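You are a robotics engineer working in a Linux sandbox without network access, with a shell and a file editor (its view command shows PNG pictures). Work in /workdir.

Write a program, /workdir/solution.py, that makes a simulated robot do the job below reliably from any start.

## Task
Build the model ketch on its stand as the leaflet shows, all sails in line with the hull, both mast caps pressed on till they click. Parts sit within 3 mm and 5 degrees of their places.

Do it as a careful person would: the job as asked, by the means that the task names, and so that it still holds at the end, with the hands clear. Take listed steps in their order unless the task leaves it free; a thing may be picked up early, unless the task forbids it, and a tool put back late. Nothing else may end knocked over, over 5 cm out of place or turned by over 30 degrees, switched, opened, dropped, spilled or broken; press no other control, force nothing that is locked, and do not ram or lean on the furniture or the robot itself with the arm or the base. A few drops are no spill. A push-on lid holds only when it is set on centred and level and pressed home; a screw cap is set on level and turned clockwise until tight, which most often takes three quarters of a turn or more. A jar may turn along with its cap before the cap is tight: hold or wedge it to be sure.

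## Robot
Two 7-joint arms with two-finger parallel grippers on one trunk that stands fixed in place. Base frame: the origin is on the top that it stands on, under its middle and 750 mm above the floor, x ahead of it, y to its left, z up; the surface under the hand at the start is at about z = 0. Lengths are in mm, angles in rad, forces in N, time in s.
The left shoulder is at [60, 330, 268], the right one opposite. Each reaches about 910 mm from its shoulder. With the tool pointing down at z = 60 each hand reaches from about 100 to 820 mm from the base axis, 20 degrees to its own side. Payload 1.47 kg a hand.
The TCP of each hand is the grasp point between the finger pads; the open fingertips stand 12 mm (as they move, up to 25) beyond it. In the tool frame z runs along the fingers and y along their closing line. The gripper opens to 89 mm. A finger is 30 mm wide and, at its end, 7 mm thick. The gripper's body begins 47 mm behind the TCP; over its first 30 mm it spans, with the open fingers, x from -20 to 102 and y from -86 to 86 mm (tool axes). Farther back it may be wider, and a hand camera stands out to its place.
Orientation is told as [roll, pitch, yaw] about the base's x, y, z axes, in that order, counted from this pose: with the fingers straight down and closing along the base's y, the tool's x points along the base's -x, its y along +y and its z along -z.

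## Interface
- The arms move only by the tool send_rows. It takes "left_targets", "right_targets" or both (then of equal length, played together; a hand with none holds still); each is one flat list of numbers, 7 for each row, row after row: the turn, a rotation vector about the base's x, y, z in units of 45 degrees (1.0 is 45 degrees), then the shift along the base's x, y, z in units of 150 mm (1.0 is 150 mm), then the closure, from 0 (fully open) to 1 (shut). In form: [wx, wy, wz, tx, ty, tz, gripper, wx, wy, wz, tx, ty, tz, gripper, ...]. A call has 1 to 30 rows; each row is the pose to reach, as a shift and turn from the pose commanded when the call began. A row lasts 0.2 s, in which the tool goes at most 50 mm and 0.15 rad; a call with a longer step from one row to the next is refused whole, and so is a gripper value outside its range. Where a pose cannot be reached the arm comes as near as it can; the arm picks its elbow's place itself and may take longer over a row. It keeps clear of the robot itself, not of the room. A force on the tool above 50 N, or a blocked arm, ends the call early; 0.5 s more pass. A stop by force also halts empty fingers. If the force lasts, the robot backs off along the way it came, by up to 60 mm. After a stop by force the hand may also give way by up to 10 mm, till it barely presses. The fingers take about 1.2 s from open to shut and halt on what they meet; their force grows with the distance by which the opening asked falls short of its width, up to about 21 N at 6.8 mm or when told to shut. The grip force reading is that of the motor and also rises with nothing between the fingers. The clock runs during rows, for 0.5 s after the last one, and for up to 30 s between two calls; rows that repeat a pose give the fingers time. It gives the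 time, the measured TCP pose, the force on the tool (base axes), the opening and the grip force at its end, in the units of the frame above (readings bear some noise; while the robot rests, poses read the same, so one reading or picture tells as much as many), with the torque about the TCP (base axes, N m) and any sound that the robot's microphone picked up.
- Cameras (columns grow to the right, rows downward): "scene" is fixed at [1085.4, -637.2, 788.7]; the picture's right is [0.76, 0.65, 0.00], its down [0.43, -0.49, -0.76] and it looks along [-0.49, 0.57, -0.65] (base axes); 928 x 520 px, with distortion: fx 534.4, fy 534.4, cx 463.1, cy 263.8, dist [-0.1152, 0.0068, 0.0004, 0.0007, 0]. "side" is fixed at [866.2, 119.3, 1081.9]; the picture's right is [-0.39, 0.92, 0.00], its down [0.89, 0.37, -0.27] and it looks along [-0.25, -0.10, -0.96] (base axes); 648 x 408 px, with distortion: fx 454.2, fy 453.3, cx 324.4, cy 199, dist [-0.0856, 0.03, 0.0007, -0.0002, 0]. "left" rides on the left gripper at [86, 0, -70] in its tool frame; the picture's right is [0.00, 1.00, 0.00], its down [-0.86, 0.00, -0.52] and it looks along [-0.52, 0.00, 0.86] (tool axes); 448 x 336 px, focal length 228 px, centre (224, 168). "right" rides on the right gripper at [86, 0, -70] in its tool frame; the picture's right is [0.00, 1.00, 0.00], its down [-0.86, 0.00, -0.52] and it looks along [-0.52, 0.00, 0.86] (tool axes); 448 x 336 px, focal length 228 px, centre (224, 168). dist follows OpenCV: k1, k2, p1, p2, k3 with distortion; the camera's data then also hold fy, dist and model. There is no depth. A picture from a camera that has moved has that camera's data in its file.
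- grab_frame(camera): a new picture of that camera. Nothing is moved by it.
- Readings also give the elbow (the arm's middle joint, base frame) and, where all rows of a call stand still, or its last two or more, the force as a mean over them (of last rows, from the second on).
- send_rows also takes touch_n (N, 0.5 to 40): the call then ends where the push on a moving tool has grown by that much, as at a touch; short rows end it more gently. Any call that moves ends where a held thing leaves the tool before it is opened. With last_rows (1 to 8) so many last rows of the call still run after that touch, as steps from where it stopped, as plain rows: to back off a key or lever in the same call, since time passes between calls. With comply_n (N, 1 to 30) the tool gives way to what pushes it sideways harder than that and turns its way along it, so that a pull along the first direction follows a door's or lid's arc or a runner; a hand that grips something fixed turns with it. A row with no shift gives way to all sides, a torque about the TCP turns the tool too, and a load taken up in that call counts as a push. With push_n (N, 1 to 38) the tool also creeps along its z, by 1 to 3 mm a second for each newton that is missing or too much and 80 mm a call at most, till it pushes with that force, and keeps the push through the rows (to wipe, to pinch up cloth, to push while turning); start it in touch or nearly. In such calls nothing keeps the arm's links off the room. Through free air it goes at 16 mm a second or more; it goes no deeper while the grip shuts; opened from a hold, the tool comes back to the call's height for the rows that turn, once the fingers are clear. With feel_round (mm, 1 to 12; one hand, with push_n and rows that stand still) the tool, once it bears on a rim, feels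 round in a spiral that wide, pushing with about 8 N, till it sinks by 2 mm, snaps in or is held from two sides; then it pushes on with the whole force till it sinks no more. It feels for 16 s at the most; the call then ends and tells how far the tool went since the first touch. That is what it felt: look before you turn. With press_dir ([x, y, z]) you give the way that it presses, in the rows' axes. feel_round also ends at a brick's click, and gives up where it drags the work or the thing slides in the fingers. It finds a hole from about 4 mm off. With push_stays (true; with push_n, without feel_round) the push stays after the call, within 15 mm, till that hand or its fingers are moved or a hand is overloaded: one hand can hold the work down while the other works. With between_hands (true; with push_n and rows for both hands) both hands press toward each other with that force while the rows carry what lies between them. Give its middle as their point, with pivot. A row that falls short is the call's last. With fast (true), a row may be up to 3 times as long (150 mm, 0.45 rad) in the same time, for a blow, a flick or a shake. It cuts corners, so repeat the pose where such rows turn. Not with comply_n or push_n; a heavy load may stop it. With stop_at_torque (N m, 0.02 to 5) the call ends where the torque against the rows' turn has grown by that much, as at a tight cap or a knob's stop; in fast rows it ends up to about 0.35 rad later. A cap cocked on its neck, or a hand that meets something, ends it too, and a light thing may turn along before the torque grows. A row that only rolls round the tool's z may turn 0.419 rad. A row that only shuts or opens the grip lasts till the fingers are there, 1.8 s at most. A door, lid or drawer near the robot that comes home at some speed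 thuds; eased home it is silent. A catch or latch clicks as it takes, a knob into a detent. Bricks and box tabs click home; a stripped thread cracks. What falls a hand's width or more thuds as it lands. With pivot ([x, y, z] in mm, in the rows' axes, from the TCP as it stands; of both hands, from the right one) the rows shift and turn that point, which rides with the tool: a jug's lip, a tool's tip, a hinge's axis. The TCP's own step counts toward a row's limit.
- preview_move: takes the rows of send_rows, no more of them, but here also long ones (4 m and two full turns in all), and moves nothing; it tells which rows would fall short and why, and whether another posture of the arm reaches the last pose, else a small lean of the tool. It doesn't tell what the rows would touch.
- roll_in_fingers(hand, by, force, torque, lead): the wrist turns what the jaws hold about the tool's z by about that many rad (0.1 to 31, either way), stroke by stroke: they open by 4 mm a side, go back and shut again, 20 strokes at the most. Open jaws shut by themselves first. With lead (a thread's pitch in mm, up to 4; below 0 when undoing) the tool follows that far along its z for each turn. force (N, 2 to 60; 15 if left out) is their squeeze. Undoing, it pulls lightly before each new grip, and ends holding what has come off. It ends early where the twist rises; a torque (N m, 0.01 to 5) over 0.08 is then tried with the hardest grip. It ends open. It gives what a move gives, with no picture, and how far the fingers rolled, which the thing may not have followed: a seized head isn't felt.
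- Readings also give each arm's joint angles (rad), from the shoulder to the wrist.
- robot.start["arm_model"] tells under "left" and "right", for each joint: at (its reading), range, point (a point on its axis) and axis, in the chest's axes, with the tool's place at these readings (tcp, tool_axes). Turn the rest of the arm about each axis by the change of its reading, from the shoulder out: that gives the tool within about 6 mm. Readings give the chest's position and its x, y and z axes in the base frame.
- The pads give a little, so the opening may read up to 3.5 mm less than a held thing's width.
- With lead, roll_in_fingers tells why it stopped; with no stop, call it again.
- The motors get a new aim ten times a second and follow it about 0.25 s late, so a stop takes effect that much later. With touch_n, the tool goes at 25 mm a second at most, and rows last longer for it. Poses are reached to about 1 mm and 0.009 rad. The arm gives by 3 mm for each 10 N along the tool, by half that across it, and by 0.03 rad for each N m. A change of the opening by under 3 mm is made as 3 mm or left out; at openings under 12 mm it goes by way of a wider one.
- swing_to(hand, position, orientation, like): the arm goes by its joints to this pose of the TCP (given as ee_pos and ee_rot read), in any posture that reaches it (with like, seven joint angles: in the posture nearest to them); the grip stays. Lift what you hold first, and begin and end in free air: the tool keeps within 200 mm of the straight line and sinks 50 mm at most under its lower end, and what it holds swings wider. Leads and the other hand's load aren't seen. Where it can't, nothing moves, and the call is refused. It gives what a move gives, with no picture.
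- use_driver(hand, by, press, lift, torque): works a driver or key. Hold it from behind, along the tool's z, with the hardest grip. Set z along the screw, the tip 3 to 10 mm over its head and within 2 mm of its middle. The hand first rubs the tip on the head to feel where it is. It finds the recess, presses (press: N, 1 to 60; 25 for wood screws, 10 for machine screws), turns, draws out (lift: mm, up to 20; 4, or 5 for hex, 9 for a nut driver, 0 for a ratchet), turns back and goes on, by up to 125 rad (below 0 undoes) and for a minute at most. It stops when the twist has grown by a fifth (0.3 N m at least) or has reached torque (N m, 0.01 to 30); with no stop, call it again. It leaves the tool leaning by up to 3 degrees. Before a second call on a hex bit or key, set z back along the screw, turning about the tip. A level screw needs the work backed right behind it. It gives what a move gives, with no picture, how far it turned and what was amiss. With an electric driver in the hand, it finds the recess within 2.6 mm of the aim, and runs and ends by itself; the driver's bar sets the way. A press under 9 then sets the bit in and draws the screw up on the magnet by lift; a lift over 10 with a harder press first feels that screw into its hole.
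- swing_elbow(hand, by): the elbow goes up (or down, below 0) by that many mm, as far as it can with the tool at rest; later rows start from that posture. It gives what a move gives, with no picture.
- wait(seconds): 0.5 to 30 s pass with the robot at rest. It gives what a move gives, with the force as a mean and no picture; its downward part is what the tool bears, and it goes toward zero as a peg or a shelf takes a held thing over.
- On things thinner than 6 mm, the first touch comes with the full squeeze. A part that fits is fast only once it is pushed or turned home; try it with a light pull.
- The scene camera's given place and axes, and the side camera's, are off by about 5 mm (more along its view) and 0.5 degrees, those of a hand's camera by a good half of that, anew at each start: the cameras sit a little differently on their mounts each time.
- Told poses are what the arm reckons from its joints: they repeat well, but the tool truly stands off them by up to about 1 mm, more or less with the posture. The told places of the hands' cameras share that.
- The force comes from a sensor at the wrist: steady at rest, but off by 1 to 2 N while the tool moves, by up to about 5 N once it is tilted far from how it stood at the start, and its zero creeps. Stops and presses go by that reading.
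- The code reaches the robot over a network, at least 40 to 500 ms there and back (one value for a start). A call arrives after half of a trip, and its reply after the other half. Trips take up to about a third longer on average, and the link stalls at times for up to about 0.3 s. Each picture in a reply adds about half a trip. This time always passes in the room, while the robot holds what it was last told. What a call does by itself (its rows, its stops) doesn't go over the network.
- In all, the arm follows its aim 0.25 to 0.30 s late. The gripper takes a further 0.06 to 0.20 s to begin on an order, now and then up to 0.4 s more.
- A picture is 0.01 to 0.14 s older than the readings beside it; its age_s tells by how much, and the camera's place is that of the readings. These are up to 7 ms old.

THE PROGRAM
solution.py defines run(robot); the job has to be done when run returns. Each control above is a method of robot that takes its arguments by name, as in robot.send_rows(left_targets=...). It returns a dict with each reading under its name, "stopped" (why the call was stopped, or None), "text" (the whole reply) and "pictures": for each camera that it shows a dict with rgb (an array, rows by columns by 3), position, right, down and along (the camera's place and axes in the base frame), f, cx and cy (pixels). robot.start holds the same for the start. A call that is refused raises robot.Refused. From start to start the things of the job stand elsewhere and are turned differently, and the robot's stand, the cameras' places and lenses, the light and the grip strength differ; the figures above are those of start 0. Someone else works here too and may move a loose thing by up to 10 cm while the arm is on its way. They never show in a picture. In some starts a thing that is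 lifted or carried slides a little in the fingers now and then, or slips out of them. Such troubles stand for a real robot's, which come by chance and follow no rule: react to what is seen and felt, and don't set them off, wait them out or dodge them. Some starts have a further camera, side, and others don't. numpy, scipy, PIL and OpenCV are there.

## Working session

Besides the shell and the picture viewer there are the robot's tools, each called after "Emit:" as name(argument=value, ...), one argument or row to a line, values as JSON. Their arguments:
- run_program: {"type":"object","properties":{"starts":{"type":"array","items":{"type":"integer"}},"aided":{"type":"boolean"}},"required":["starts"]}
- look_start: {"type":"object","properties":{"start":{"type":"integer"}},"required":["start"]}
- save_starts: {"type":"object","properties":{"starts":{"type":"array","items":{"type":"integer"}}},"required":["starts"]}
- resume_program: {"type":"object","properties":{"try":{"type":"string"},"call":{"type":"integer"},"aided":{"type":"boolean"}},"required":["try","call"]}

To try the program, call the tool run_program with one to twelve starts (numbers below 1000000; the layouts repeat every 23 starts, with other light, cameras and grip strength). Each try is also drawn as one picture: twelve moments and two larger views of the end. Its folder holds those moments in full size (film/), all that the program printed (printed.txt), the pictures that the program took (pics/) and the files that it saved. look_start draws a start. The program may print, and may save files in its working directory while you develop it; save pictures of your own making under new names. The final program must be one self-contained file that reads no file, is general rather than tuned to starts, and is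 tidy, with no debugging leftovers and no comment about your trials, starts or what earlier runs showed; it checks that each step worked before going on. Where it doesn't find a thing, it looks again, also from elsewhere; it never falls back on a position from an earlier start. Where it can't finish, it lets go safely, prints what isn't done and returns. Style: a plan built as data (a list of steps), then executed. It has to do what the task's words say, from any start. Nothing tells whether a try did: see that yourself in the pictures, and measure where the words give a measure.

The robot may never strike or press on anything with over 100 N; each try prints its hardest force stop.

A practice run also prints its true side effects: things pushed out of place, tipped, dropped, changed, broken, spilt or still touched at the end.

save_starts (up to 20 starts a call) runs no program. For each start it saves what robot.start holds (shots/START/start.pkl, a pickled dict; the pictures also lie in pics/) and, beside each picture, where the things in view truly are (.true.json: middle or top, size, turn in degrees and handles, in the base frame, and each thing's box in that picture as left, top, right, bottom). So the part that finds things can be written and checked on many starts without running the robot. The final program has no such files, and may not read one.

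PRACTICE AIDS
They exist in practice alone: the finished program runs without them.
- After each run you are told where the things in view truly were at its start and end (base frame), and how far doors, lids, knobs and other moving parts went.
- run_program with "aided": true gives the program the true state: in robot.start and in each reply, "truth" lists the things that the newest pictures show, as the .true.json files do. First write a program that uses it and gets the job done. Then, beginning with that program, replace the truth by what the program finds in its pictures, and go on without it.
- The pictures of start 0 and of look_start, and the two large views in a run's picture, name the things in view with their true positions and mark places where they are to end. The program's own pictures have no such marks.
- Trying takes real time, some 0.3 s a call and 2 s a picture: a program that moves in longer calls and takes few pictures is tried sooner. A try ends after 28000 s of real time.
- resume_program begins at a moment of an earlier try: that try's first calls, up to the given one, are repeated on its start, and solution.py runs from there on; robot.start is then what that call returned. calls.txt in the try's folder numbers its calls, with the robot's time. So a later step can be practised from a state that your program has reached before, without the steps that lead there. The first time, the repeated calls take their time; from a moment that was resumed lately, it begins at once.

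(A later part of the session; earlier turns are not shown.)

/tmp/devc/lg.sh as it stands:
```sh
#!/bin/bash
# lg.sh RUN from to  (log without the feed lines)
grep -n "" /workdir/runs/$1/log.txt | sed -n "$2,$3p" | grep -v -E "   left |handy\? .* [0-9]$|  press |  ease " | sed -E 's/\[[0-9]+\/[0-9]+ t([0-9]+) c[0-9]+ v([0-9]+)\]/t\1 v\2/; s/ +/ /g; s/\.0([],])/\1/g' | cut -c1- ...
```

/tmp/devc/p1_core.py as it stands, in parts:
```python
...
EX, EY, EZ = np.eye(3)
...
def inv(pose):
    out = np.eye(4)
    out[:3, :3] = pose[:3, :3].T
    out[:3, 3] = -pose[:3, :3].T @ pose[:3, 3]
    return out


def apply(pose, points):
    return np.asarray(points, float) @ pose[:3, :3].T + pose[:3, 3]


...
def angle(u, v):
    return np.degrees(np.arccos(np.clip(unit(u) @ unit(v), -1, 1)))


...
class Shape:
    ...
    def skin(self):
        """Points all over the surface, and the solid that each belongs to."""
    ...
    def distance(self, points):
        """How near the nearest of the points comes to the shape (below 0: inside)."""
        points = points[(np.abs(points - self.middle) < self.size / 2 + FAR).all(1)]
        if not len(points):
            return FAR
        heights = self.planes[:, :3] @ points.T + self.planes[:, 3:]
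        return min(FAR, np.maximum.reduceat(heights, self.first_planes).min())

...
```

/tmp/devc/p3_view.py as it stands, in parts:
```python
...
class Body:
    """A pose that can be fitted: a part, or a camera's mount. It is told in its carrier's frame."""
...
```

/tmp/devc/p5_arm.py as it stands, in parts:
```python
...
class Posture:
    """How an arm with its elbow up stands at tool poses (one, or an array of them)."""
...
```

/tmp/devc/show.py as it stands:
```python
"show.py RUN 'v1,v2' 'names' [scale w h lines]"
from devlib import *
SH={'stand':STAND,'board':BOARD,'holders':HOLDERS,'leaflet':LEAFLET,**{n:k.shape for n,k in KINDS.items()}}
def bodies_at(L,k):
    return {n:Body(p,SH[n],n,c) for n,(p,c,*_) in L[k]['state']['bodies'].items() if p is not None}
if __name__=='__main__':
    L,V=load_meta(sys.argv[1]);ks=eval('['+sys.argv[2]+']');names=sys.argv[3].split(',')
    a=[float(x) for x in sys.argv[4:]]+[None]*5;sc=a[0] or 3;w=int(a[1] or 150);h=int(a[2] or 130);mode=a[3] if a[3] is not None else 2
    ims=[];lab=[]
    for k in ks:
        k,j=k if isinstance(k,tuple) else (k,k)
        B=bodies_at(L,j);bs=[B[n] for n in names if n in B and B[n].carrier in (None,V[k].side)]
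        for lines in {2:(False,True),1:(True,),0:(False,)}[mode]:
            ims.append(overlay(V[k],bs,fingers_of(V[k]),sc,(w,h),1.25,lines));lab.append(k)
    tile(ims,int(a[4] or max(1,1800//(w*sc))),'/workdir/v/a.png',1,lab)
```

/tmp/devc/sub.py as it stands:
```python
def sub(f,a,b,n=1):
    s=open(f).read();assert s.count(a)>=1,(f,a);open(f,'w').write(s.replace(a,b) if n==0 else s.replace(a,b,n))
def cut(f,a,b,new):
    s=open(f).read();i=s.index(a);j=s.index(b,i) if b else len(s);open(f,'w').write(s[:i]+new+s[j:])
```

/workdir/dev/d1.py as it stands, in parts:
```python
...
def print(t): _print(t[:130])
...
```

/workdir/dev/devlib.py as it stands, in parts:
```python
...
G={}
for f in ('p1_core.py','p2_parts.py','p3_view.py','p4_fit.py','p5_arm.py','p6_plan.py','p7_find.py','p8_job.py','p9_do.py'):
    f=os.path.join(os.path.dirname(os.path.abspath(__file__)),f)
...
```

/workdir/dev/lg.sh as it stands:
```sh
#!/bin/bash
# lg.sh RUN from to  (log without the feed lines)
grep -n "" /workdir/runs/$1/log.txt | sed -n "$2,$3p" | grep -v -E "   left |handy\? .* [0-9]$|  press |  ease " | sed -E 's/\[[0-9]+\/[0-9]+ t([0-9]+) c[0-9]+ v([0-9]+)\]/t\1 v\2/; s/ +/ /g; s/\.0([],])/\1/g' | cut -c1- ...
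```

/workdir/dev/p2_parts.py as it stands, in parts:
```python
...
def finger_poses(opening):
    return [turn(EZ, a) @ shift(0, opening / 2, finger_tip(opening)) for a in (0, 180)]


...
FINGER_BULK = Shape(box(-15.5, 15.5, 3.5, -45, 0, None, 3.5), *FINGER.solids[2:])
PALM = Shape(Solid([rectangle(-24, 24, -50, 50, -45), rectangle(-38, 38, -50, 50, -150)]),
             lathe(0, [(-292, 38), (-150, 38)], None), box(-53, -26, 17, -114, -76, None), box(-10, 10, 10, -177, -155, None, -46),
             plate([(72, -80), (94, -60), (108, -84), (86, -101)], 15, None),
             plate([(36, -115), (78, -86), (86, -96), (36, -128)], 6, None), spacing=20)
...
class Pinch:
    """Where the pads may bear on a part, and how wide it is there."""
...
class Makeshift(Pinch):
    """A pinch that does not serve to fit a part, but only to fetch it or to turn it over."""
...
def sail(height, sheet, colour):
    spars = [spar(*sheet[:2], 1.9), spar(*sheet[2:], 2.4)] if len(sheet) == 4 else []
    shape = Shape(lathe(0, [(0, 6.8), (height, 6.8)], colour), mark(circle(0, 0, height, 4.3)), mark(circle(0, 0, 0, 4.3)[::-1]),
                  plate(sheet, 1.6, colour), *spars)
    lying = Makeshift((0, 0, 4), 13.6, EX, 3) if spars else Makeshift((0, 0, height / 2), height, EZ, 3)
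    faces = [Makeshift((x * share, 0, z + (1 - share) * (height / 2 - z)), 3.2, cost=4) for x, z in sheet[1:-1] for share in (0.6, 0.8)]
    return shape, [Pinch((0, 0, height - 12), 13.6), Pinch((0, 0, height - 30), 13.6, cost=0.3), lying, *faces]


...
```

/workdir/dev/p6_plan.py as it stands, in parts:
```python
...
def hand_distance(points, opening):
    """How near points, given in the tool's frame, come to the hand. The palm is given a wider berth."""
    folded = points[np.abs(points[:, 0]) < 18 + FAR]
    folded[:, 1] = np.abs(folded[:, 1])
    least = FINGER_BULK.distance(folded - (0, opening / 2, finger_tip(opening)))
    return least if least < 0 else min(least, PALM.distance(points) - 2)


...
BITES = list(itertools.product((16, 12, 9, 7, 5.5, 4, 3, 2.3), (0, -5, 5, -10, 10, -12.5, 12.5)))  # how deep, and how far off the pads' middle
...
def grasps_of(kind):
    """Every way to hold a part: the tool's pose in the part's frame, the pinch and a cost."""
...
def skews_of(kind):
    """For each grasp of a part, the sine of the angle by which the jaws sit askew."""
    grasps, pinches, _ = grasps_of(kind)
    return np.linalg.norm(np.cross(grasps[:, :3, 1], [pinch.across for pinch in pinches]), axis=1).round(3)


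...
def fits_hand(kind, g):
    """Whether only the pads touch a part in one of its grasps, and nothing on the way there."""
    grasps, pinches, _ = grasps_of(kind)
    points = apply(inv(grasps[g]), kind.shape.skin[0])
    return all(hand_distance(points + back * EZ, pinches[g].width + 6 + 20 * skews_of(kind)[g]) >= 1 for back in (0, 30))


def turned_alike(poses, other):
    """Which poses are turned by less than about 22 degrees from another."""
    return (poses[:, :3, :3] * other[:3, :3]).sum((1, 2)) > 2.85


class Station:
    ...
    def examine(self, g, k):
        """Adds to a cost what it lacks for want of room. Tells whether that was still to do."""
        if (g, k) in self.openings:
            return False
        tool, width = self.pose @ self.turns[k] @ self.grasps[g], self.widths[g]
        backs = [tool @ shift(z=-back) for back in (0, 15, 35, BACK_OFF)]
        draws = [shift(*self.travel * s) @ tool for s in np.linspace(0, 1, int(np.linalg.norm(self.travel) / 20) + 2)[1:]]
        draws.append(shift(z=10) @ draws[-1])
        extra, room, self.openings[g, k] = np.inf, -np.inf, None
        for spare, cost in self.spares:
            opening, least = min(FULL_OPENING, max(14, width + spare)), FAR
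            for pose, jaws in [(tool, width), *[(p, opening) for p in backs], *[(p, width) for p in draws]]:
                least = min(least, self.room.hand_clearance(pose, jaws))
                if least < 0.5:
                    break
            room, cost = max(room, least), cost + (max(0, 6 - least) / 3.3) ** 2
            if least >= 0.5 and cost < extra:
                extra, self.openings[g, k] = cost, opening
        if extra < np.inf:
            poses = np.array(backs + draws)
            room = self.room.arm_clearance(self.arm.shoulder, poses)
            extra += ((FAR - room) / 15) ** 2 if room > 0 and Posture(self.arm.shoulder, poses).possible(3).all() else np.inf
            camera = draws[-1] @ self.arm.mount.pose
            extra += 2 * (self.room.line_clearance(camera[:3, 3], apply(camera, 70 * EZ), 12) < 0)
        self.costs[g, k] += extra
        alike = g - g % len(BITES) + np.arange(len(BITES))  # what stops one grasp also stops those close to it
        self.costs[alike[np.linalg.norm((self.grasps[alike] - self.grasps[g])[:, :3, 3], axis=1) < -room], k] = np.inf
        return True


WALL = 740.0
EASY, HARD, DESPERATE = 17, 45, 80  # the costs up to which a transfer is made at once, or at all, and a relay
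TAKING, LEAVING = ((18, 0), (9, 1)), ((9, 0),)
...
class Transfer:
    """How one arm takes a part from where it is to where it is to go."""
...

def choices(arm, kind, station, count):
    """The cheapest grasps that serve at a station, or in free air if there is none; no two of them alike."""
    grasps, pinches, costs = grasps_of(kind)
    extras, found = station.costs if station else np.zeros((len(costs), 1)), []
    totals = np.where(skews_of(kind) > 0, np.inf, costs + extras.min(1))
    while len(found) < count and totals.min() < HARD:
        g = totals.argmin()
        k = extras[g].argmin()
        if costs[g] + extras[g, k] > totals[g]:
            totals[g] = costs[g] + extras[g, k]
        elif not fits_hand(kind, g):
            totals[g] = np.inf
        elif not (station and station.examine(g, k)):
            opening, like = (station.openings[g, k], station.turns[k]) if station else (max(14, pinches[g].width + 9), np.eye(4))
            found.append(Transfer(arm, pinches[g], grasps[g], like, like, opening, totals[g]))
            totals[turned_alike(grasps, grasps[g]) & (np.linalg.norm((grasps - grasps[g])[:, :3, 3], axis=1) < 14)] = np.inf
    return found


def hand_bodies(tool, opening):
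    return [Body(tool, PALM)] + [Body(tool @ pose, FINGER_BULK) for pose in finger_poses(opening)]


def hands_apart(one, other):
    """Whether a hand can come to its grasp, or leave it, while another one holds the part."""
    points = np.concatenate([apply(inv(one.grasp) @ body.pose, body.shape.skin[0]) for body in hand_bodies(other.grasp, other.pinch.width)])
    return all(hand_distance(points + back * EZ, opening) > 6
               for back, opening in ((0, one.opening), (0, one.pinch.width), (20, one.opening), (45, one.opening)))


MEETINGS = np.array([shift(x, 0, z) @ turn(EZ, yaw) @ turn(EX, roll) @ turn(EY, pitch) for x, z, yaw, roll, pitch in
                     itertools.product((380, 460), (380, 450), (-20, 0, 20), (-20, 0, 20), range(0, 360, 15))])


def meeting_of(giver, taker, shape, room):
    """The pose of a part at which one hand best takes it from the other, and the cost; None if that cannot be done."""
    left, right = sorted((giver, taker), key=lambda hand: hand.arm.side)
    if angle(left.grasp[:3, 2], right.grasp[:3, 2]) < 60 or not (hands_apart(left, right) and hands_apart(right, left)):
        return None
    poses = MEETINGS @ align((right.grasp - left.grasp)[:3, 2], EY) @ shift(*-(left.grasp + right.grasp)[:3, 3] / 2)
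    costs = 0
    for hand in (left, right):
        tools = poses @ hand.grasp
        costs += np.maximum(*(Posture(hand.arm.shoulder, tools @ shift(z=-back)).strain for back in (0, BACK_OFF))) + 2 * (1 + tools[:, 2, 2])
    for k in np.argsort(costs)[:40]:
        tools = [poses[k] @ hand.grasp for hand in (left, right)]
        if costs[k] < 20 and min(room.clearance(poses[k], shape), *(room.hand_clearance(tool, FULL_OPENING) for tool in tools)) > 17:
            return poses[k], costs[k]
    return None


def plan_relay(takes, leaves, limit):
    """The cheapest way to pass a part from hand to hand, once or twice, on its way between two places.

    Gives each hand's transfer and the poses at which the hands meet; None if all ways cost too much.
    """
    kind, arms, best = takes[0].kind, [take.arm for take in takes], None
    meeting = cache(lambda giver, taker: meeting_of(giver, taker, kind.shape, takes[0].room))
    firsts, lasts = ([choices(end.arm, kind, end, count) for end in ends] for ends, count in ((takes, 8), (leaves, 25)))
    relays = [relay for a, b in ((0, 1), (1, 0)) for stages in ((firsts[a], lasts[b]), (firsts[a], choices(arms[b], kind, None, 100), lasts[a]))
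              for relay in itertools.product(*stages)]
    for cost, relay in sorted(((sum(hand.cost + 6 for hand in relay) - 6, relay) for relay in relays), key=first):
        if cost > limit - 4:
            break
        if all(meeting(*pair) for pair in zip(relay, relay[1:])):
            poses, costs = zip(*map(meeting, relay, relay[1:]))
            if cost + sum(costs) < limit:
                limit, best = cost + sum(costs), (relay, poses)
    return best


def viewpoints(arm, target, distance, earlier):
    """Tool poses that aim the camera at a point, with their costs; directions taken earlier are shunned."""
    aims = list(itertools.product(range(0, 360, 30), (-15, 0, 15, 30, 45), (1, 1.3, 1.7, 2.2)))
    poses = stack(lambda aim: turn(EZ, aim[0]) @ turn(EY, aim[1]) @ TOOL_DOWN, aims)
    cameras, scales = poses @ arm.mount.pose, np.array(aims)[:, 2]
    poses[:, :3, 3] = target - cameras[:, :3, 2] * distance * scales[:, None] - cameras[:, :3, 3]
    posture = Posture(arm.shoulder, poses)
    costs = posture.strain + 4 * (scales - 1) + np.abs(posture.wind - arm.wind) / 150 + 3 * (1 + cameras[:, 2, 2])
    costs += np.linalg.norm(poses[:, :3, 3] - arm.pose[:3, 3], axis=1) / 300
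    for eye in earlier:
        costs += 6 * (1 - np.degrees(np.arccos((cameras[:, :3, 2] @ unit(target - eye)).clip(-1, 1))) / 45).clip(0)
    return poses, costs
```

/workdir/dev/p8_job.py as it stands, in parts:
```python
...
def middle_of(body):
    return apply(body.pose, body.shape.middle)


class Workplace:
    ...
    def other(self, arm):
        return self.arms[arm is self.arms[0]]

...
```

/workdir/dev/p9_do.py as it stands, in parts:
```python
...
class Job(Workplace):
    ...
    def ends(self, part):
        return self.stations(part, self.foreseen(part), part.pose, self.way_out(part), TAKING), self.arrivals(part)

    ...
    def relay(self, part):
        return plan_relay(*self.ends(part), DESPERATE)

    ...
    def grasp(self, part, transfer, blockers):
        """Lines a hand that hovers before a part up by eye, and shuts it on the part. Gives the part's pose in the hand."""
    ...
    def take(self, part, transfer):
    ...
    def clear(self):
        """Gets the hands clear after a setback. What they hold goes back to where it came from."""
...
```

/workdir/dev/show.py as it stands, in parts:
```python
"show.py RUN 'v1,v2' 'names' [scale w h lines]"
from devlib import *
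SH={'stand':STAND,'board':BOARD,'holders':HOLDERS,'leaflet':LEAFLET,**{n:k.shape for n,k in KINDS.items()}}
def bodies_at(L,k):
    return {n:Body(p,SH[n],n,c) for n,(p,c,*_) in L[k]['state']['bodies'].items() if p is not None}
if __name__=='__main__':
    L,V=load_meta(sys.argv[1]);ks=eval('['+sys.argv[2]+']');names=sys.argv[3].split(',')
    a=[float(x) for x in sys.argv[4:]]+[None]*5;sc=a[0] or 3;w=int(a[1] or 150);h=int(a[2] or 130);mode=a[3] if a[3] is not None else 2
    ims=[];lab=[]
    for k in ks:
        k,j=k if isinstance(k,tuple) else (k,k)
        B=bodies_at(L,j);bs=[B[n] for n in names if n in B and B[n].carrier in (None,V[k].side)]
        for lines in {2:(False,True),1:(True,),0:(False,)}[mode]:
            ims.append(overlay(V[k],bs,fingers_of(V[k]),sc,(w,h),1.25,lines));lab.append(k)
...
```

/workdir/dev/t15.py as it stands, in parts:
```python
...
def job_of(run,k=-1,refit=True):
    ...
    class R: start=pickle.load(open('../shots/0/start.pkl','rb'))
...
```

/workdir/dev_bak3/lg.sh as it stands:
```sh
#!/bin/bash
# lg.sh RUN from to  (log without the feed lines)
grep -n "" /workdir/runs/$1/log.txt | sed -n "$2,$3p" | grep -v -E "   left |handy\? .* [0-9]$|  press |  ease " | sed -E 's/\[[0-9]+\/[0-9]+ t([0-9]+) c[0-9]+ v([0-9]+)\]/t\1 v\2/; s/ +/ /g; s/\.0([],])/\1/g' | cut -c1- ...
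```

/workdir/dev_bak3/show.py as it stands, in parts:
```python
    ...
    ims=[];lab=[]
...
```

View /workdir/v/a.png

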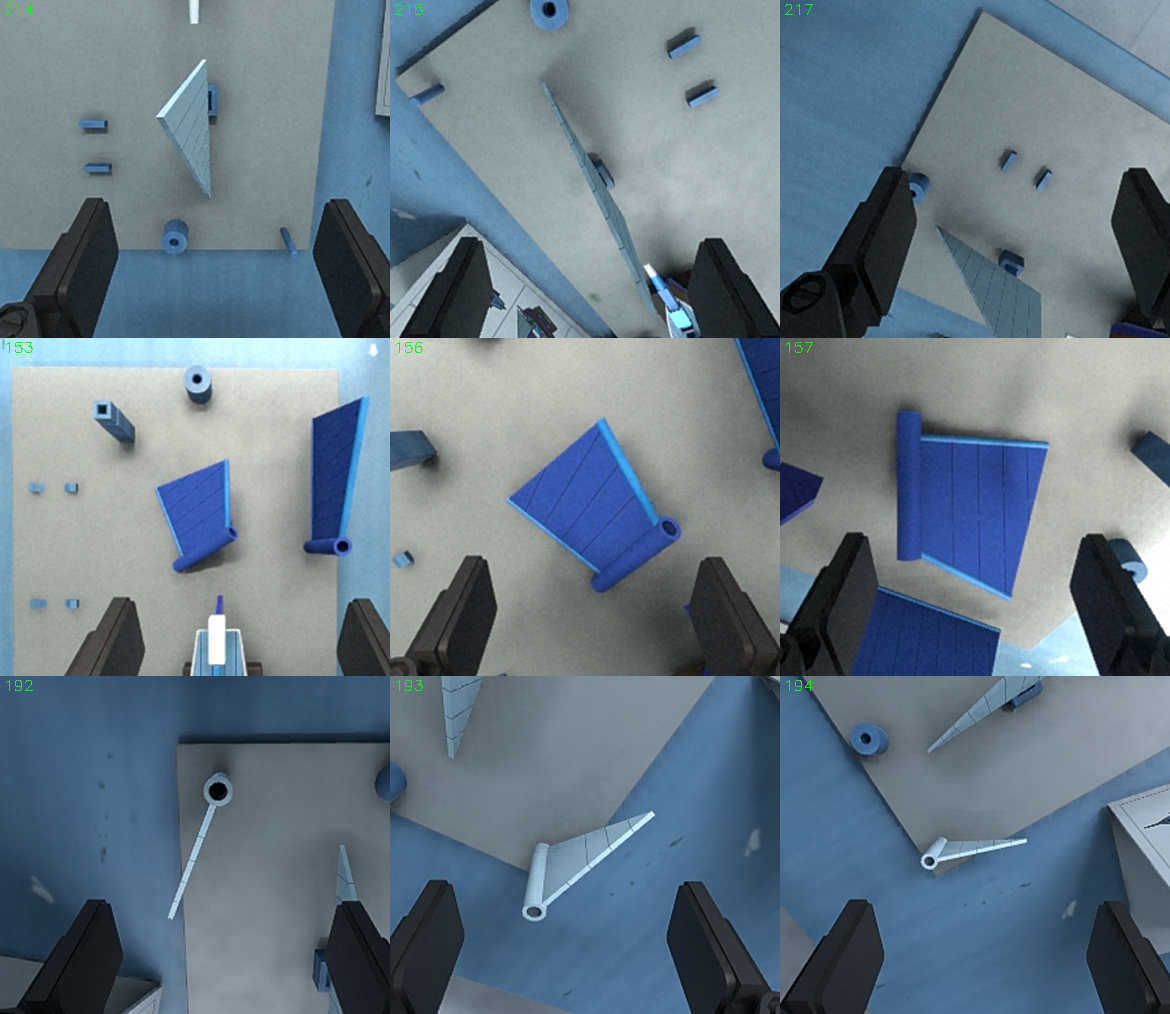

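```bash
cd /workdir/dev; echo == 61; ./lg.sh 033_start61 1 3000 170 | grep -A14 -E "handy. blue" | head -24| cut -d: -f2-; echo == 53;  ./lg.sh 033_start53 1 3000 150 | grep -E "cap" | awk 'NR<=12 || NR%9==0' | head -24 | cut -d: -f2-; echo == 66;  ./lg.sh 033_start66 1 3000 150 | grep -E "cap" | awk 'NR<=8 || NR%19==0' | head -14| cut -d: -f2-
```

```text
== 61
t225 v20 handy? blue hull None
t225 v20 stopovers [23, 24, 25, 23, 23, 23, 23, 7] enough 22
t225 v20 take blue hull left cost 5.4 tilt 22 grasp [-7.7 0. 8.3] z [ 0.38 0. -0.92] x [-0.92 0. -0.38] open 75.8
t251 v21 hover 0.60 at [769.8 92.5 34.2] hd -84.2 tilt 0.3 TRUE [770, 92, 34] -84.0 0
t259 v22 gripped 57.7 force [-0.5 -0.6 0.3]
t263 v24 wide 0.28 0.30
t263 v24 SETBACK the blue hull cannot be made out in the hand
t263 v24 SETBACK no view of the stand
t263 v24 SETBACK no view of the stand
t263 v24 SETBACK no view of the stand
t263 v24 SETBACK no view of the stand
t263 v24 SETBACK no view of the stand
t263 v24 SETBACK no view of the stand
t311 v24 END rss 320 MB
== 53
t185 v18 found mizzen cap 0.51 at [557.9 110.5 18.4] hd -8.7 tilt 89.9 TRUE [672, -76, 18] -97.0 87
t185 v18 found main cap 0.51 at [672.4 -76.5 18.2] hd 76.1 tilt 89.9 TRUE [672, -76, 18] -97.0 87
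t307 v25 handy? mizzen cap 15
t349 v27 examined main cap ground 2 views 0.57 (0.58) at [672.2 -76.2 18. ] hd 77.3 tilt 89.6 TRUE [672, -76, 18] -97.0 87
t349 v27 handy? main cap None
t349 v27 take main cap right cost 4.6 tilt 0 grasp [-22. 0. 7.] z [ 1. 0. -0.] x [-0. 0. -1.] open 33.1
t432 v32 handy? main cap 14
t1780 v197 == fit mizzen cap
t1862 v204 examined mizzen cap ground 5 views -0.56 (0.04) at [562.7 106.9 18.4] hd -21.1 tilt 90.0 TRUE [431, 81, 18] -129.0 87
t1879 v207 search mizzen cap 3 views perch 0 [0.41, 0.08, 0.05, 0, -0.04, -0.06]
t1892 v209 examined mizzen cap ground 2 views 0.42 (0.45) at [478.2 95.6 18.1] hd 112.5 tilt 89.8 TRUE [431, 81, 18] -129.0 87
t1892 v209 SETBACK no grasp serves for the mizzen cap
t2123 v221 handy? mizzen cap None
t2516 v241 examined mizzen cap ground 2 views 0.58 (0.58) at [478.6 95.3 18.2] hd 112.7 tilt 89.9 TRUE [431, 81, 18] -129.0 87
t2831 v257 SETBACK no grasp serves for the mizzen cap
== 66
t158 v17 found mizzen cap 0.45 at [550.5 230.6 18.3] hd 156.1 tilt 89.9 TRUE [734, 19, 8] 56.0 90
t158 v17 found main cap 0.32 at [731.3 16.7 7.3] hd 134.9 tilt 90.0 TRUE [734, 19, 8] 56.0 90
t158 v17 handy? mizzen cap 16
t229 v19 examined main cap ground 2 views 0.41 (0.51) at [734.1 19.1 7.8] hd -36.1 tilt 89.5 TRUE [734, 19, 8] 56.0 90
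t243 v22 search main cap 3 views perch 0 [0.41, 0.08, 0.03, 0.02, -0.02, -0.09]
t263 v24 examined main cap ground 2 views 0.52 (0.62) at [734.1 19. 7.6] hd -37.2 tilt 89.6 TRUE [734, 19, 8] 56.0 90
t263 v24 handy? main cap None
t408 v37 examined main cap ground 2 views 0.52 (0.62) at [734. 19. 8.] hd -39.2 tilt 89.8 TRUE [734, 19, 8] 56.0 90
t976 v97 handy? main cap None
t2151 v219 examined main cap ground 2 views 0.55 (0.63) at [734.2 19.1 7.8] hd -36.9 tilt 90.0 TRUE [734, 19, 8] 56.0 90
t2775 v263 examined main cap ground 2 views 0.51 (0.62) at [734.2 19. 7.6] hd -37.3 tilt 89.6 TRUE [734, 19, 8] 56.0 90
t3450 v299 SETBACK no grasp serves for the main cap
```

```bash
cd /workdir/dev; python show.py 033_start61 '20,21,22,23' 'blue hull' 1 448 336 1 4; cp ../v/a.png /tmp/1.png; python show.py 033_start53 '208,(205,209)' 'mizzen cap,main cap,stand' 1 448 336 1 2; cp ../v/a.png /tmp/2.png;  python show.py 033_start66 '22,23' 'main cap,board' 1 448 336 1 2; cp ../v/a.png /tmp/3.png; python -c "
from PIL import Image
I=[Image.open('/tmp/%d.png'%k) for k in (1,2,3)];o=Image.new('RGB',(I[0].width,2*I[0].height))
o.paste(I[0],(0,0));o.paste(I[1],(0,I[0].height));o.paste(I[2],(I[1].width,I[0].height))
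o.save('/workdir/v/a.png')"; ./lg.sh 033_start53 1 3000 150 | grep -E "take|==" | sed -n 1,9p | cut -d: -f2-
```

```text
t185 v18 == fit red hull
t243 v20 take dinghy left cost 5.8 tilt 0 grasp [-5. 0. 28.9] z [ 0. 0. -1.] x [-1. 0. 0.] open 41.8
t349 v27 take main cap right cost 4.6 tilt 0 grasp [-22. 0. 7.] z [ 1. 0. -0.] x [-0. 0. -1.] open 33.1
t456 v34 take red hull right cost 0.2 tilt 0 grasp [-3. 0. 31.9] z [ 0. 0. -1.] x [-1. 0. 0.] open 72
t522 v43 == fit blue hull
t552 v45 take blue hull left cost 0.0 tilt 1 grasp [-3. 0. 6.2] z [ 0. 0. -1.] x [-1. 0. 0.] open 75.8
t617 v54 == fit rudder
t643 v56 take rudder right cost 4.5 tilt 3 grasp [-8. 0. 41.9] z [ 0. 0. -1.] x [-1. 0. 0.] open 29.8
t705 v65 == fit bowsprit
```

View /workdir/v/a.png

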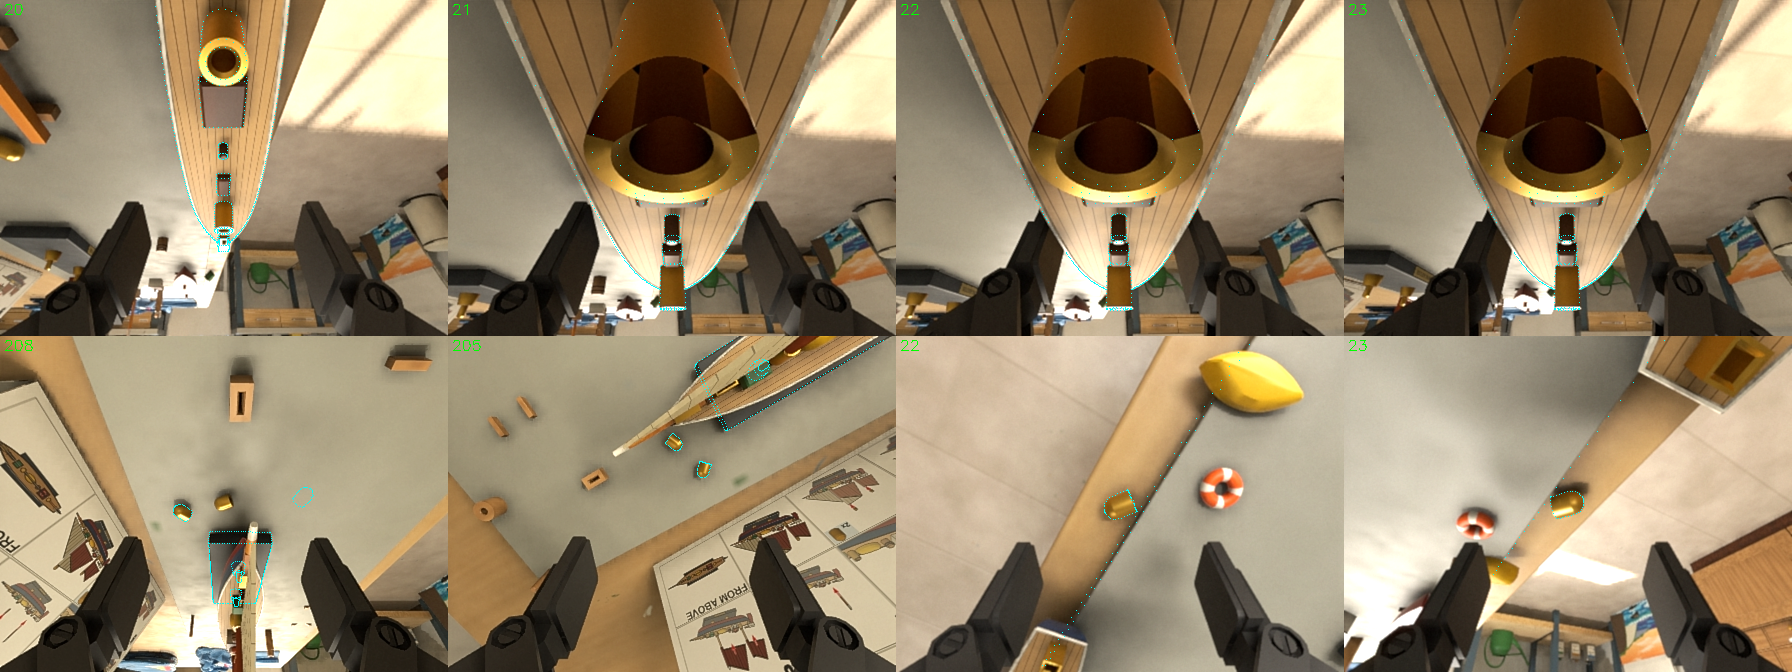

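```bash
cd /workdir
cp -r dev dev_bak4; cd dev; cat t34.py; cat > t49.py <<'E'
from t15 import *
job=job_of('033_start58',192);p=job.parts['topsail'];print(p.support,p.tumbled,middle_of(p))
takes,leaves=job.ends(p);K=p.kind
t0=time.time()
firsts,lasts=([choices(e.arm,K,e,c) for e in ends] for ends,c in ((takes,8),(leaves,25)))
print(time.time()-t0)
for nm,L in (('first',firsts),('last',lasts)):
  for a in L:
    print(nm,len(a))
    for t in a[:25]: print('  ',t.arm.side,'%.1f'%t.cost,t.grasp[:3,3].round(),t.grasp[:3,2].round(2),t.grasp[:3,0].round(2))
for a,b in ((0,1),(1,0)):
  for f in firsts[a][:3]:
    print([(int(angle(f.grasp[:3,2],l.grasp[:3,2])>60),int(hands_apart(f,l)),int(hands_apart(l,f))) for l in lasts[b]])
E
python t49.py | cut -c1-200 | awk 'NR<46 || /\(/'
```

```text
"offline: recovery planning after a drop: t34.py RUNS names reps seed"
from t28 import *
import t15,devlib
dice=np.random.default_rng(int(sys.argv[4]))
quiet=lambda *a:None
for g in (devlib.__dict__,Job.stopover.__globals__): g['note']=quiet
def dropped(run,n,r):
    job=job_of(run,19);p=job.parts[n]
    for o in job.parts.values():
        if o is p: break
        o.pose=job.goal(o);o.built=True;o.support='seat'
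    a,b=middle_of(p),job.goal(p)[:3,3]
    for _ in range(400):
        spot=(a+(b-a)*dice.uniform(0,1)**2+dice.normal(0,45,3))*(1,1,0)
        pose=shift(*spot)@turn(EZ,dice.uniform(0,360))@align(r,-EZ)@shift(*-p.shape.middle)
        levels=ground(job.board.pose,apply(pose,p.shape.corners));p.pose=lowered(p.shape,pose,levels.max())
        if np.ptp(levels)==0 and all(p.shape.distance(apply(inv(p.pose)@b.pose,b.shape.skin[0]))>1.5 for b in job.bodies(p)): break
    p.support='ground';p.tumbled=True
    return job,p
if __name__=='__main__':
 runs=sys.argv[1].split(',')
 for n in sys.argv[2].split(','):
  for r in rests_of(KINDS[n],True):
    row=[]
    for rep in range(int(sys.argv[3])):
        job,p=dropped(runs[dice.integers(len(runs))],n,r);t0=time.time();steps=[];at=middle_of(p)-job.board.pose[:3,3]
        job.locate=lambda part:None
        job.take=lambda part,t:steps.append('%.0f'%t.cost)
        def lay(arm,pose,*a): pose=levelled(p.kind,pose);p.pose=lowered(p.shape,pose,ground(job.board.pose,pose[:3,3]));steps.append('>%.0f '%angle(pose[:3,2],EZ))
        job.lay=lay
        job.make_handy(p);d=job.direct(p);R=None if d else job.relay(p)
        row.append(''.join(steps)+('d%.0f'%d.cost if d else 'R'+'+'.join('%.0f'%t.cost for t in R[0]) if R else 'FAIL@%d,%d'%tuple(at[:2]))+'(%ds)'%(time.time()-t0))
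    print(n,r.round(1),' | '.join(row),flush=True)
ground True [441.73 182.15  15.67]
1.7487215995788574
first 1
   left 12.8 [  2. -16.  32.] [-0.13  0.99 -0.  ] [0.99 0.13 0.  ]
first 2
   right 7.7 [  0. -16.  32.] [ 0.  1. -0.] [1. 0. 0.]
   right 10.3 [ -3. -19.  32.] [-0.38  0.92 -0.  ] [-0.92 -0.38  0.  ]
last 25
   left 0.9 [ 0.  0. 60.] [ 0.  0. -1.] [-1.  0.  0.]
   left 0.9 [ 1.  0. 60.] [-0.13 -0.   -0.99] [ 0.99  0.   -0.13]
   left 1.2 [ 0.  0. 42.] [ 0.  0. -1.] [-1.  0.  0.]
   left 1.2 [ 1.  0. 42.] [-0.13 -0.   -0.99] [ 0.99  0.   -0.13]
   left 1.3 [ 3.  0. 59.] [-0.38  0.   -0.92] [-0.92  0.    0.38]
   left 1.7 [ 3.  0. 41.] [-0.38  0.   -0.92] [-0.92  0.    0.38]
   left 1.8 [ 4.  0. 59.] [-0.5  -0.   -0.87] [ 0.87  0.   -0.5 ]
   left 2.1 [ 4.  0. 41.] [-0.5  -0.   -0.87] [ 0.87  0.   -0.5 ]
   left 2.9 [-2. -0. 42.] [ 0.26  0.   -0.97] [0.97 0.   0.26]
   left 3.2 [ 6.  0. 57.] [-0.71  0.   -0.71] [-0.71  0.    0.71]
   left 3.5 [ 6.  0. 39.] [-0.71  0.   -0.71] [-0.71  0.    0.71]
   left 3.6 [-2. -0. 60.] [ 0.26  0.   -0.97] [0.97 0.   0.26]
   left 4.1 [ 7.  0. 56.] [-0.79 -0.   -0.61] [ 0.61  0.   -0.79]
   left 4.5 [ 7.  0. 38.] [-0.79 -0.   -0.61] [ 0.61  0.   -0.79]
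   left 4.7 [10.  0. 70.] [ 0.  0. -1.] [-1.  0.  0.]
   left 4.7 [12.  0. 69.] [-0.13 -0.   -0.99] [ 0.99  0.   -0.13]
   left 4.7 [-7. -0. 72.] [-0.13 -0.   -0.99] [ 0.99  0.   -0.13]
   left 4.9 [-10.   0.  70.] [ 0.  0. -1.] [-1.  0.  0.]
   left 4.9 [-12.   0.  50.] [ 0.13  0.   -0.99] [-0.99  0.   -0.13]
   left 5.0 [12.  0. 51.] [-0.13 -0.   -0.99] [ 0.99  0.   -0.13]
   left 5.2 [-2.  0. 73.] [-0.38  0.   -0.92] [-0.92  0.    0.38]
   left 5.2 [17.  0. 65.] [-0.38  0.   -0.92] [-0.92  0.    0.38]
   left 5.5 [ 1.  0. 43.] [ 0.38  0.   -0.92] [-0.92  0.   -0.38]
   left 5.5 [17.  0. 47.] [-0.38  0.   -0.92] [-0.92  0.    0.38]
   left 5.6 [ 1.  0. 73.] [-0.5  -0.   -0.87] [ 0.87  0.   -0.5 ]
last 25
   right 0.9 [ 0.  0. 60.] [ 0.  0. -1.] [-1.  0.  0.]
   right 0.9 [ 0.  0. 60.] [ 0.  0. -1.] [1. 0. 0.]
   right 1.2 [ 0.  0. 42.] [ 0.  0. -1.] [-1.  0.  0.]
   right 1.2 [ 0.  0. 42.] [ 0.  0. -1.] [1. 0. 0.]
   right 1.5 [-3.  0. 59.] [ 0.38  0.   -0.92] [-0.92  0.   -0.38]
   right 1.5 [-3. -0. 59.] [ 0.38  0.   -0.92] [0.92 0.   0.38]
   right 1.8 [-3.  0. 41.] [ 0.38  0.   -0.92] [-0.92  0.   -0.38]
   right 1.8 [-3. -0. 41.] [ 0.38  0.   -0.92] [0.92 0.   0.38]
   right 2.0 [ 3.  0. 41.] [-0.38 -0.   -0.92] [ 0.92  0.   -0.38]
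   right 2.1 [ 3.  0. 41.] [-0.38  0.   -0.92] [-0.92  0.    0.38]
   right 2.3 [ 3.  0. 59.] [-0.38 -0.   -0.92] [ 0.92  0.   -0.38]
[(1, 0, 0), (1, 0, 0), (1, 0, 0), (1, 0, 0), (1, 0, 0), (1, 0, 0), (1, 0, 0), (1, 0, 0), (1, 0, 0), (1, 0, 0), (1, 0, 0), (1, 0, 0), (1, 0, 0), (1, 0, 0), (1, 0, 0), (1, 0, 0), (1, 0, 0), (1, 0, 0), (
[(1, 0, 0), (1, 0, 0), (1, 0, 0), (1, 0, 0), (1, 0, 0), (1, 0, 0), (1, 0, 0), (1, 0, 0), (1, 0, 0), (1, 0, 0), (1, 0, 0), (1, 0, 0), (1, 0, 0), (1, 0, 0), (1, 0, 0), (1, 0, 0), (1, 0, 0), (1, 0, 0), (
[(1, 0, 0), (1, 0, 0), (1, 0, 0), (1, 0, 0), (1, 0, 0), (1, 0, 0), (1, 0, 0), (1, 0, 0), (1, 0, 0), (1, 0, 0), (1, 0, 0), (1, 0, 0), (1, 0, 0), (1, 0, 0), (1, 0, 0), (1, 0, 0), (1, 0, 0), (1, 0, 0), (
```

```bash
cd /workdir/dev; python - <<'E'
from sub import sub,cut
cut('p6_plan.py','def choices(','MEETINGS =','''def hand_bodies(tool, opening):
    return [Body(tool, PALM)] + [Body(tool @ pose, FINGER_BULK) for pose in finger_poses(opening)]


def hand_gap(one, other):
    """How near a hand comes to another one that holds the part, on its way to its own grasp or from it."""
    points = np.concatenate([apply(inv(one.grasp) @ body.pose, body.shape.skin[0]) for body in hand_bodies(other.grasp, other.pinch.width)])
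    return min(hand_distance(points + back * EZ, opening)
               for back, opening in ((0, one.opening), (0, one.pinch.width), (20, one.opening), (45, one.opening)))


def choices(arm, kind, station=None, giver=None):
    """The grasps that serve at a station, or else in free air, and beside a giving hand: the cheapest first, no two alike."""
    grasps, pinches, costs = grasps_of(kind)
    extras = station.costs if station else np.zeros((len(costs), 1))
    totals = np.where(skews_of(kind) > 0, np.inf, costs + extras.min(1))
    if giver:
        totals[grasps[:, :3, 2] @ giver.grasp[:3, 2] > 0.5] = np.inf
    while totals.min() < HARD:
        g = totals.argmin()
        k = extras[g].argmin()
        hand = Transfer(arm, pinches[g], grasps[g], np.eye(4), np.eye(4), max(14, pinches[g].width + 9), totals[g])
        if costs[g] + extras[g, k] > totals[g]:
            totals[g] = costs[g] + extras[g, k]
        elif not fits_hand(kind, g):
            totals[g] = np.inf
        elif giver and (lack := 6 - min(hand_gap(hand, giver), hand_gap(giver, hand))) > 0:
            totals[close_to(grasps, g, lack + 3)] = np.inf
        elif not (station and station.examine(g, k)):
            yield replace(hand, first=station.turns[k], last=station.turns[k], opening=station.openings[g, k]) if station else hand
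            totals[turned_alike(grasps, grasps[g]) & (np.linalg.norm((grasps - grasps[g])[:, :3, 3], axis=1) < 14)] = np.inf


''')
sub('p6_plan.py','''        alike = g - g % len(BITES) + np.arange(len(BITES))  # what stops one grasp also stops those close to it
        self.costs[alike[np.linalg.norm((self.grasps[alike] - self.grasps[g])[:, :3, 3], axis=1) < -room], k] = np.inf
''','''        self.costs[close_to(self.grasps, g, -room), k] = np.inf  # what stops one grasp also stops those close to it
''')
sub('p6_plan.py','def turned_alike(','''def close_to(grasps, g, distance):
    """The grasps that differ from one only in their bite, and by less than a distance."""
    alike = g - g % len(BITES) + np.arange(len(BITES))
    return alike[np.linalg.norm((grasps[alike] - grasps[g])[:, :3, 3], axis=1) < distance]


def turned_alike(''')
sub('p6_plan.py','''    if angle(left.grasp[:3, 2], right.grasp[:3, 2]) < 60 or not (hands_apart(left, right) and hands_apart(right, left)):
        return None
''','')
cut('p6_plan.py','def plan_relay(','def viewpoints(','''def plan_relay(takes, leaves):
    """A cheap way to pass a part from hand to hand, once or else twice, on its way between two places.

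    Gives each hand's transfer and the poses at which the hands meet; None if there is no way.
    """
    kind, room = takes[0].kind, takes[0].room

    def onward(hands, poses, cost, passes):
        station = next(leave for leave in leaves if leave.arm is not hands[-1].arm)
        for taker in itertools.islice(choices(station.arm, kind, None if passes > 1 else station, hands[-1]), 8 * passes):
            meeting = meeting_of(hands[-1], taker, kind.shape, room)
            if meeting:
                relay = [*hands, taker], [*poses, meeting[0]], cost + taker.cost + meeting[1]
                yield from onward(*relay, passes - 1) if passes > 1 else [relay]

    firsts = sorted((hand for take in takes for hand in itertools.islice(choices(take.arm, kind, take), 6)), key=lambda hand: hand.cost)
    for passes in (1, 2):
        found = [relay for hand in firsts[:12 // passes ** 2] for relay in itertools.islice(onward([hand], [], hand.cost, passes), 3)]
        if found:
            return min(found, key=operator.itemgetter(2))[:2]
    return None


''')
sub('p6_plan.py','EASY, HARD, DESPERATE = 17, 45, 80  # the costs up to which a transfer is made at once, or at all, and a relay','EASY, HARD = 17, 45  # the costs up to which a transfer is made at once, or at all')
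sub('p9_do.py','plan_relay(*self.ends(part), DESPERATE)','plan_relay(*self.ends(part))')
sub('p2_parts.py','faces = [Makeshift((x * share, 0, z + (1 - share) * (height / 2 - z)), 3.2, cost=4) for x, z in sheet[1:-1] for share in (0.6, 0.8)]',
 'faces = [Pinch((x * share, 0, z + (1 - share) * (height / 2 - z)), 3.2, cost=9) for x, z in sheet[1:-1] for share in (0.6, 0.8)]')
E
cat > t49.py <<'E'
from t15 import *
job=job_of('033_start58',192);p=job.parts['topsail']
t0=time.time();R=job.relay(p);print(time.time()-t0)
for t in R[0]: print('  ',t.arm.side,'%.1f'%t.cost,t.grasp[:3,3].round(),t.grasp[:3,2].round(2),t.grasp[:3,0].round(2))
for m,a,b in zip(R[1],R[0],R[0][1:]):
    for h in (a,b):
        T=m@h.grasp;P=Posture(h.arm.shoulder,T);print(h.arm.side,T[:3,3].round(),T[:3,2].round(2),'span %.0f bend %.0f wind %.0f roll %.0f'%(P.span,P.bend,P.wind,P.roll))
E
python t49.py; sed -i 's/job=job_of(run,19)/job=job_for(int(run))/; s/^from t28 import \*/from t45 import */; s/if o is p: break/if o is p: break/' t34.py; (timeout 500 python t34.py 0,3,4,10,17 'topsail,foresail' 5 1 > /tmp/a.txt 2>&1 & timeout 500 python t34.py 0,3,4,10,17 'small sail,large sail' 5 2 > /tmp/b.txt 2>&1; wait); cat /tmp/a.txt /tmp/b.txt
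```

```text
4.446363210678101
   right 7.7 [  0. -16.  32.] [ 0.  1. -0.] [1. 0. 0.]
   left 7.0 [14.  0. 33.] [-0.92 -0.   -0.38] [ 0.38  0.   -0.92]
right [375.  -9. 451.] [ 0.33  0.63 -0.7 ] span 385 bend 43 wind -22 roll 24
left [385.   9. 449.] [-0.16 -0.7  -0.7 ] span 472 bend 79 wind 6 roll 45
topsail [-0.1  1.  -0. ] FAIL@-2,167(5s) | FAIL@-72,338(3s) | R9+9(17s) | FAIL@-54,204(3s) | FAIL@5,128(4s)
topsail [-0.1 -1.   0. ] FAIL@-39,154(3s) | R9+8(32s) | FAIL@-80,272(3s) | FAIL@-83,361(3s) | R16+4(22s)
foresail [ 0. -1. -0.] FAIL@15,196(1s) | R14+0(6s) | R14+0(5s) | R14+0(5s) | R14+1(7s)
foresail [-0.  1. -0.] R14+0(6s) | R15+0(5s) | FAIL@87,188(0s) | R14+0(5s) | R14+0(6s)
small sail [-0.1 -1.   0. ] FAIL@-19,-314(3s) | R9+5(7s) | FAIL@-35,-155(3s) | FAIL@74,-257(2s) | FAIL@46,-230(2s)
small sail [-0.1  1.  -0. ] FAIL@1,-320(2s) | FAIL@-35,-311(2s) | R19+1(12s) | FAIL@-2,-315(3s) | FAIL@34,-191(3s)
large sail [-0. -1.  0.] R15+2(7s) | R17+2(8s) | FAIL@-38,-184(2s) | FAIL@18,-194(2s) | R9+2(6s)
large sail [-0.  1. -0.] R11+2(12s) | FAIL@53,-276(2s) | R10+2(11s) | R12+2(14s) | R13+2(13s)
```

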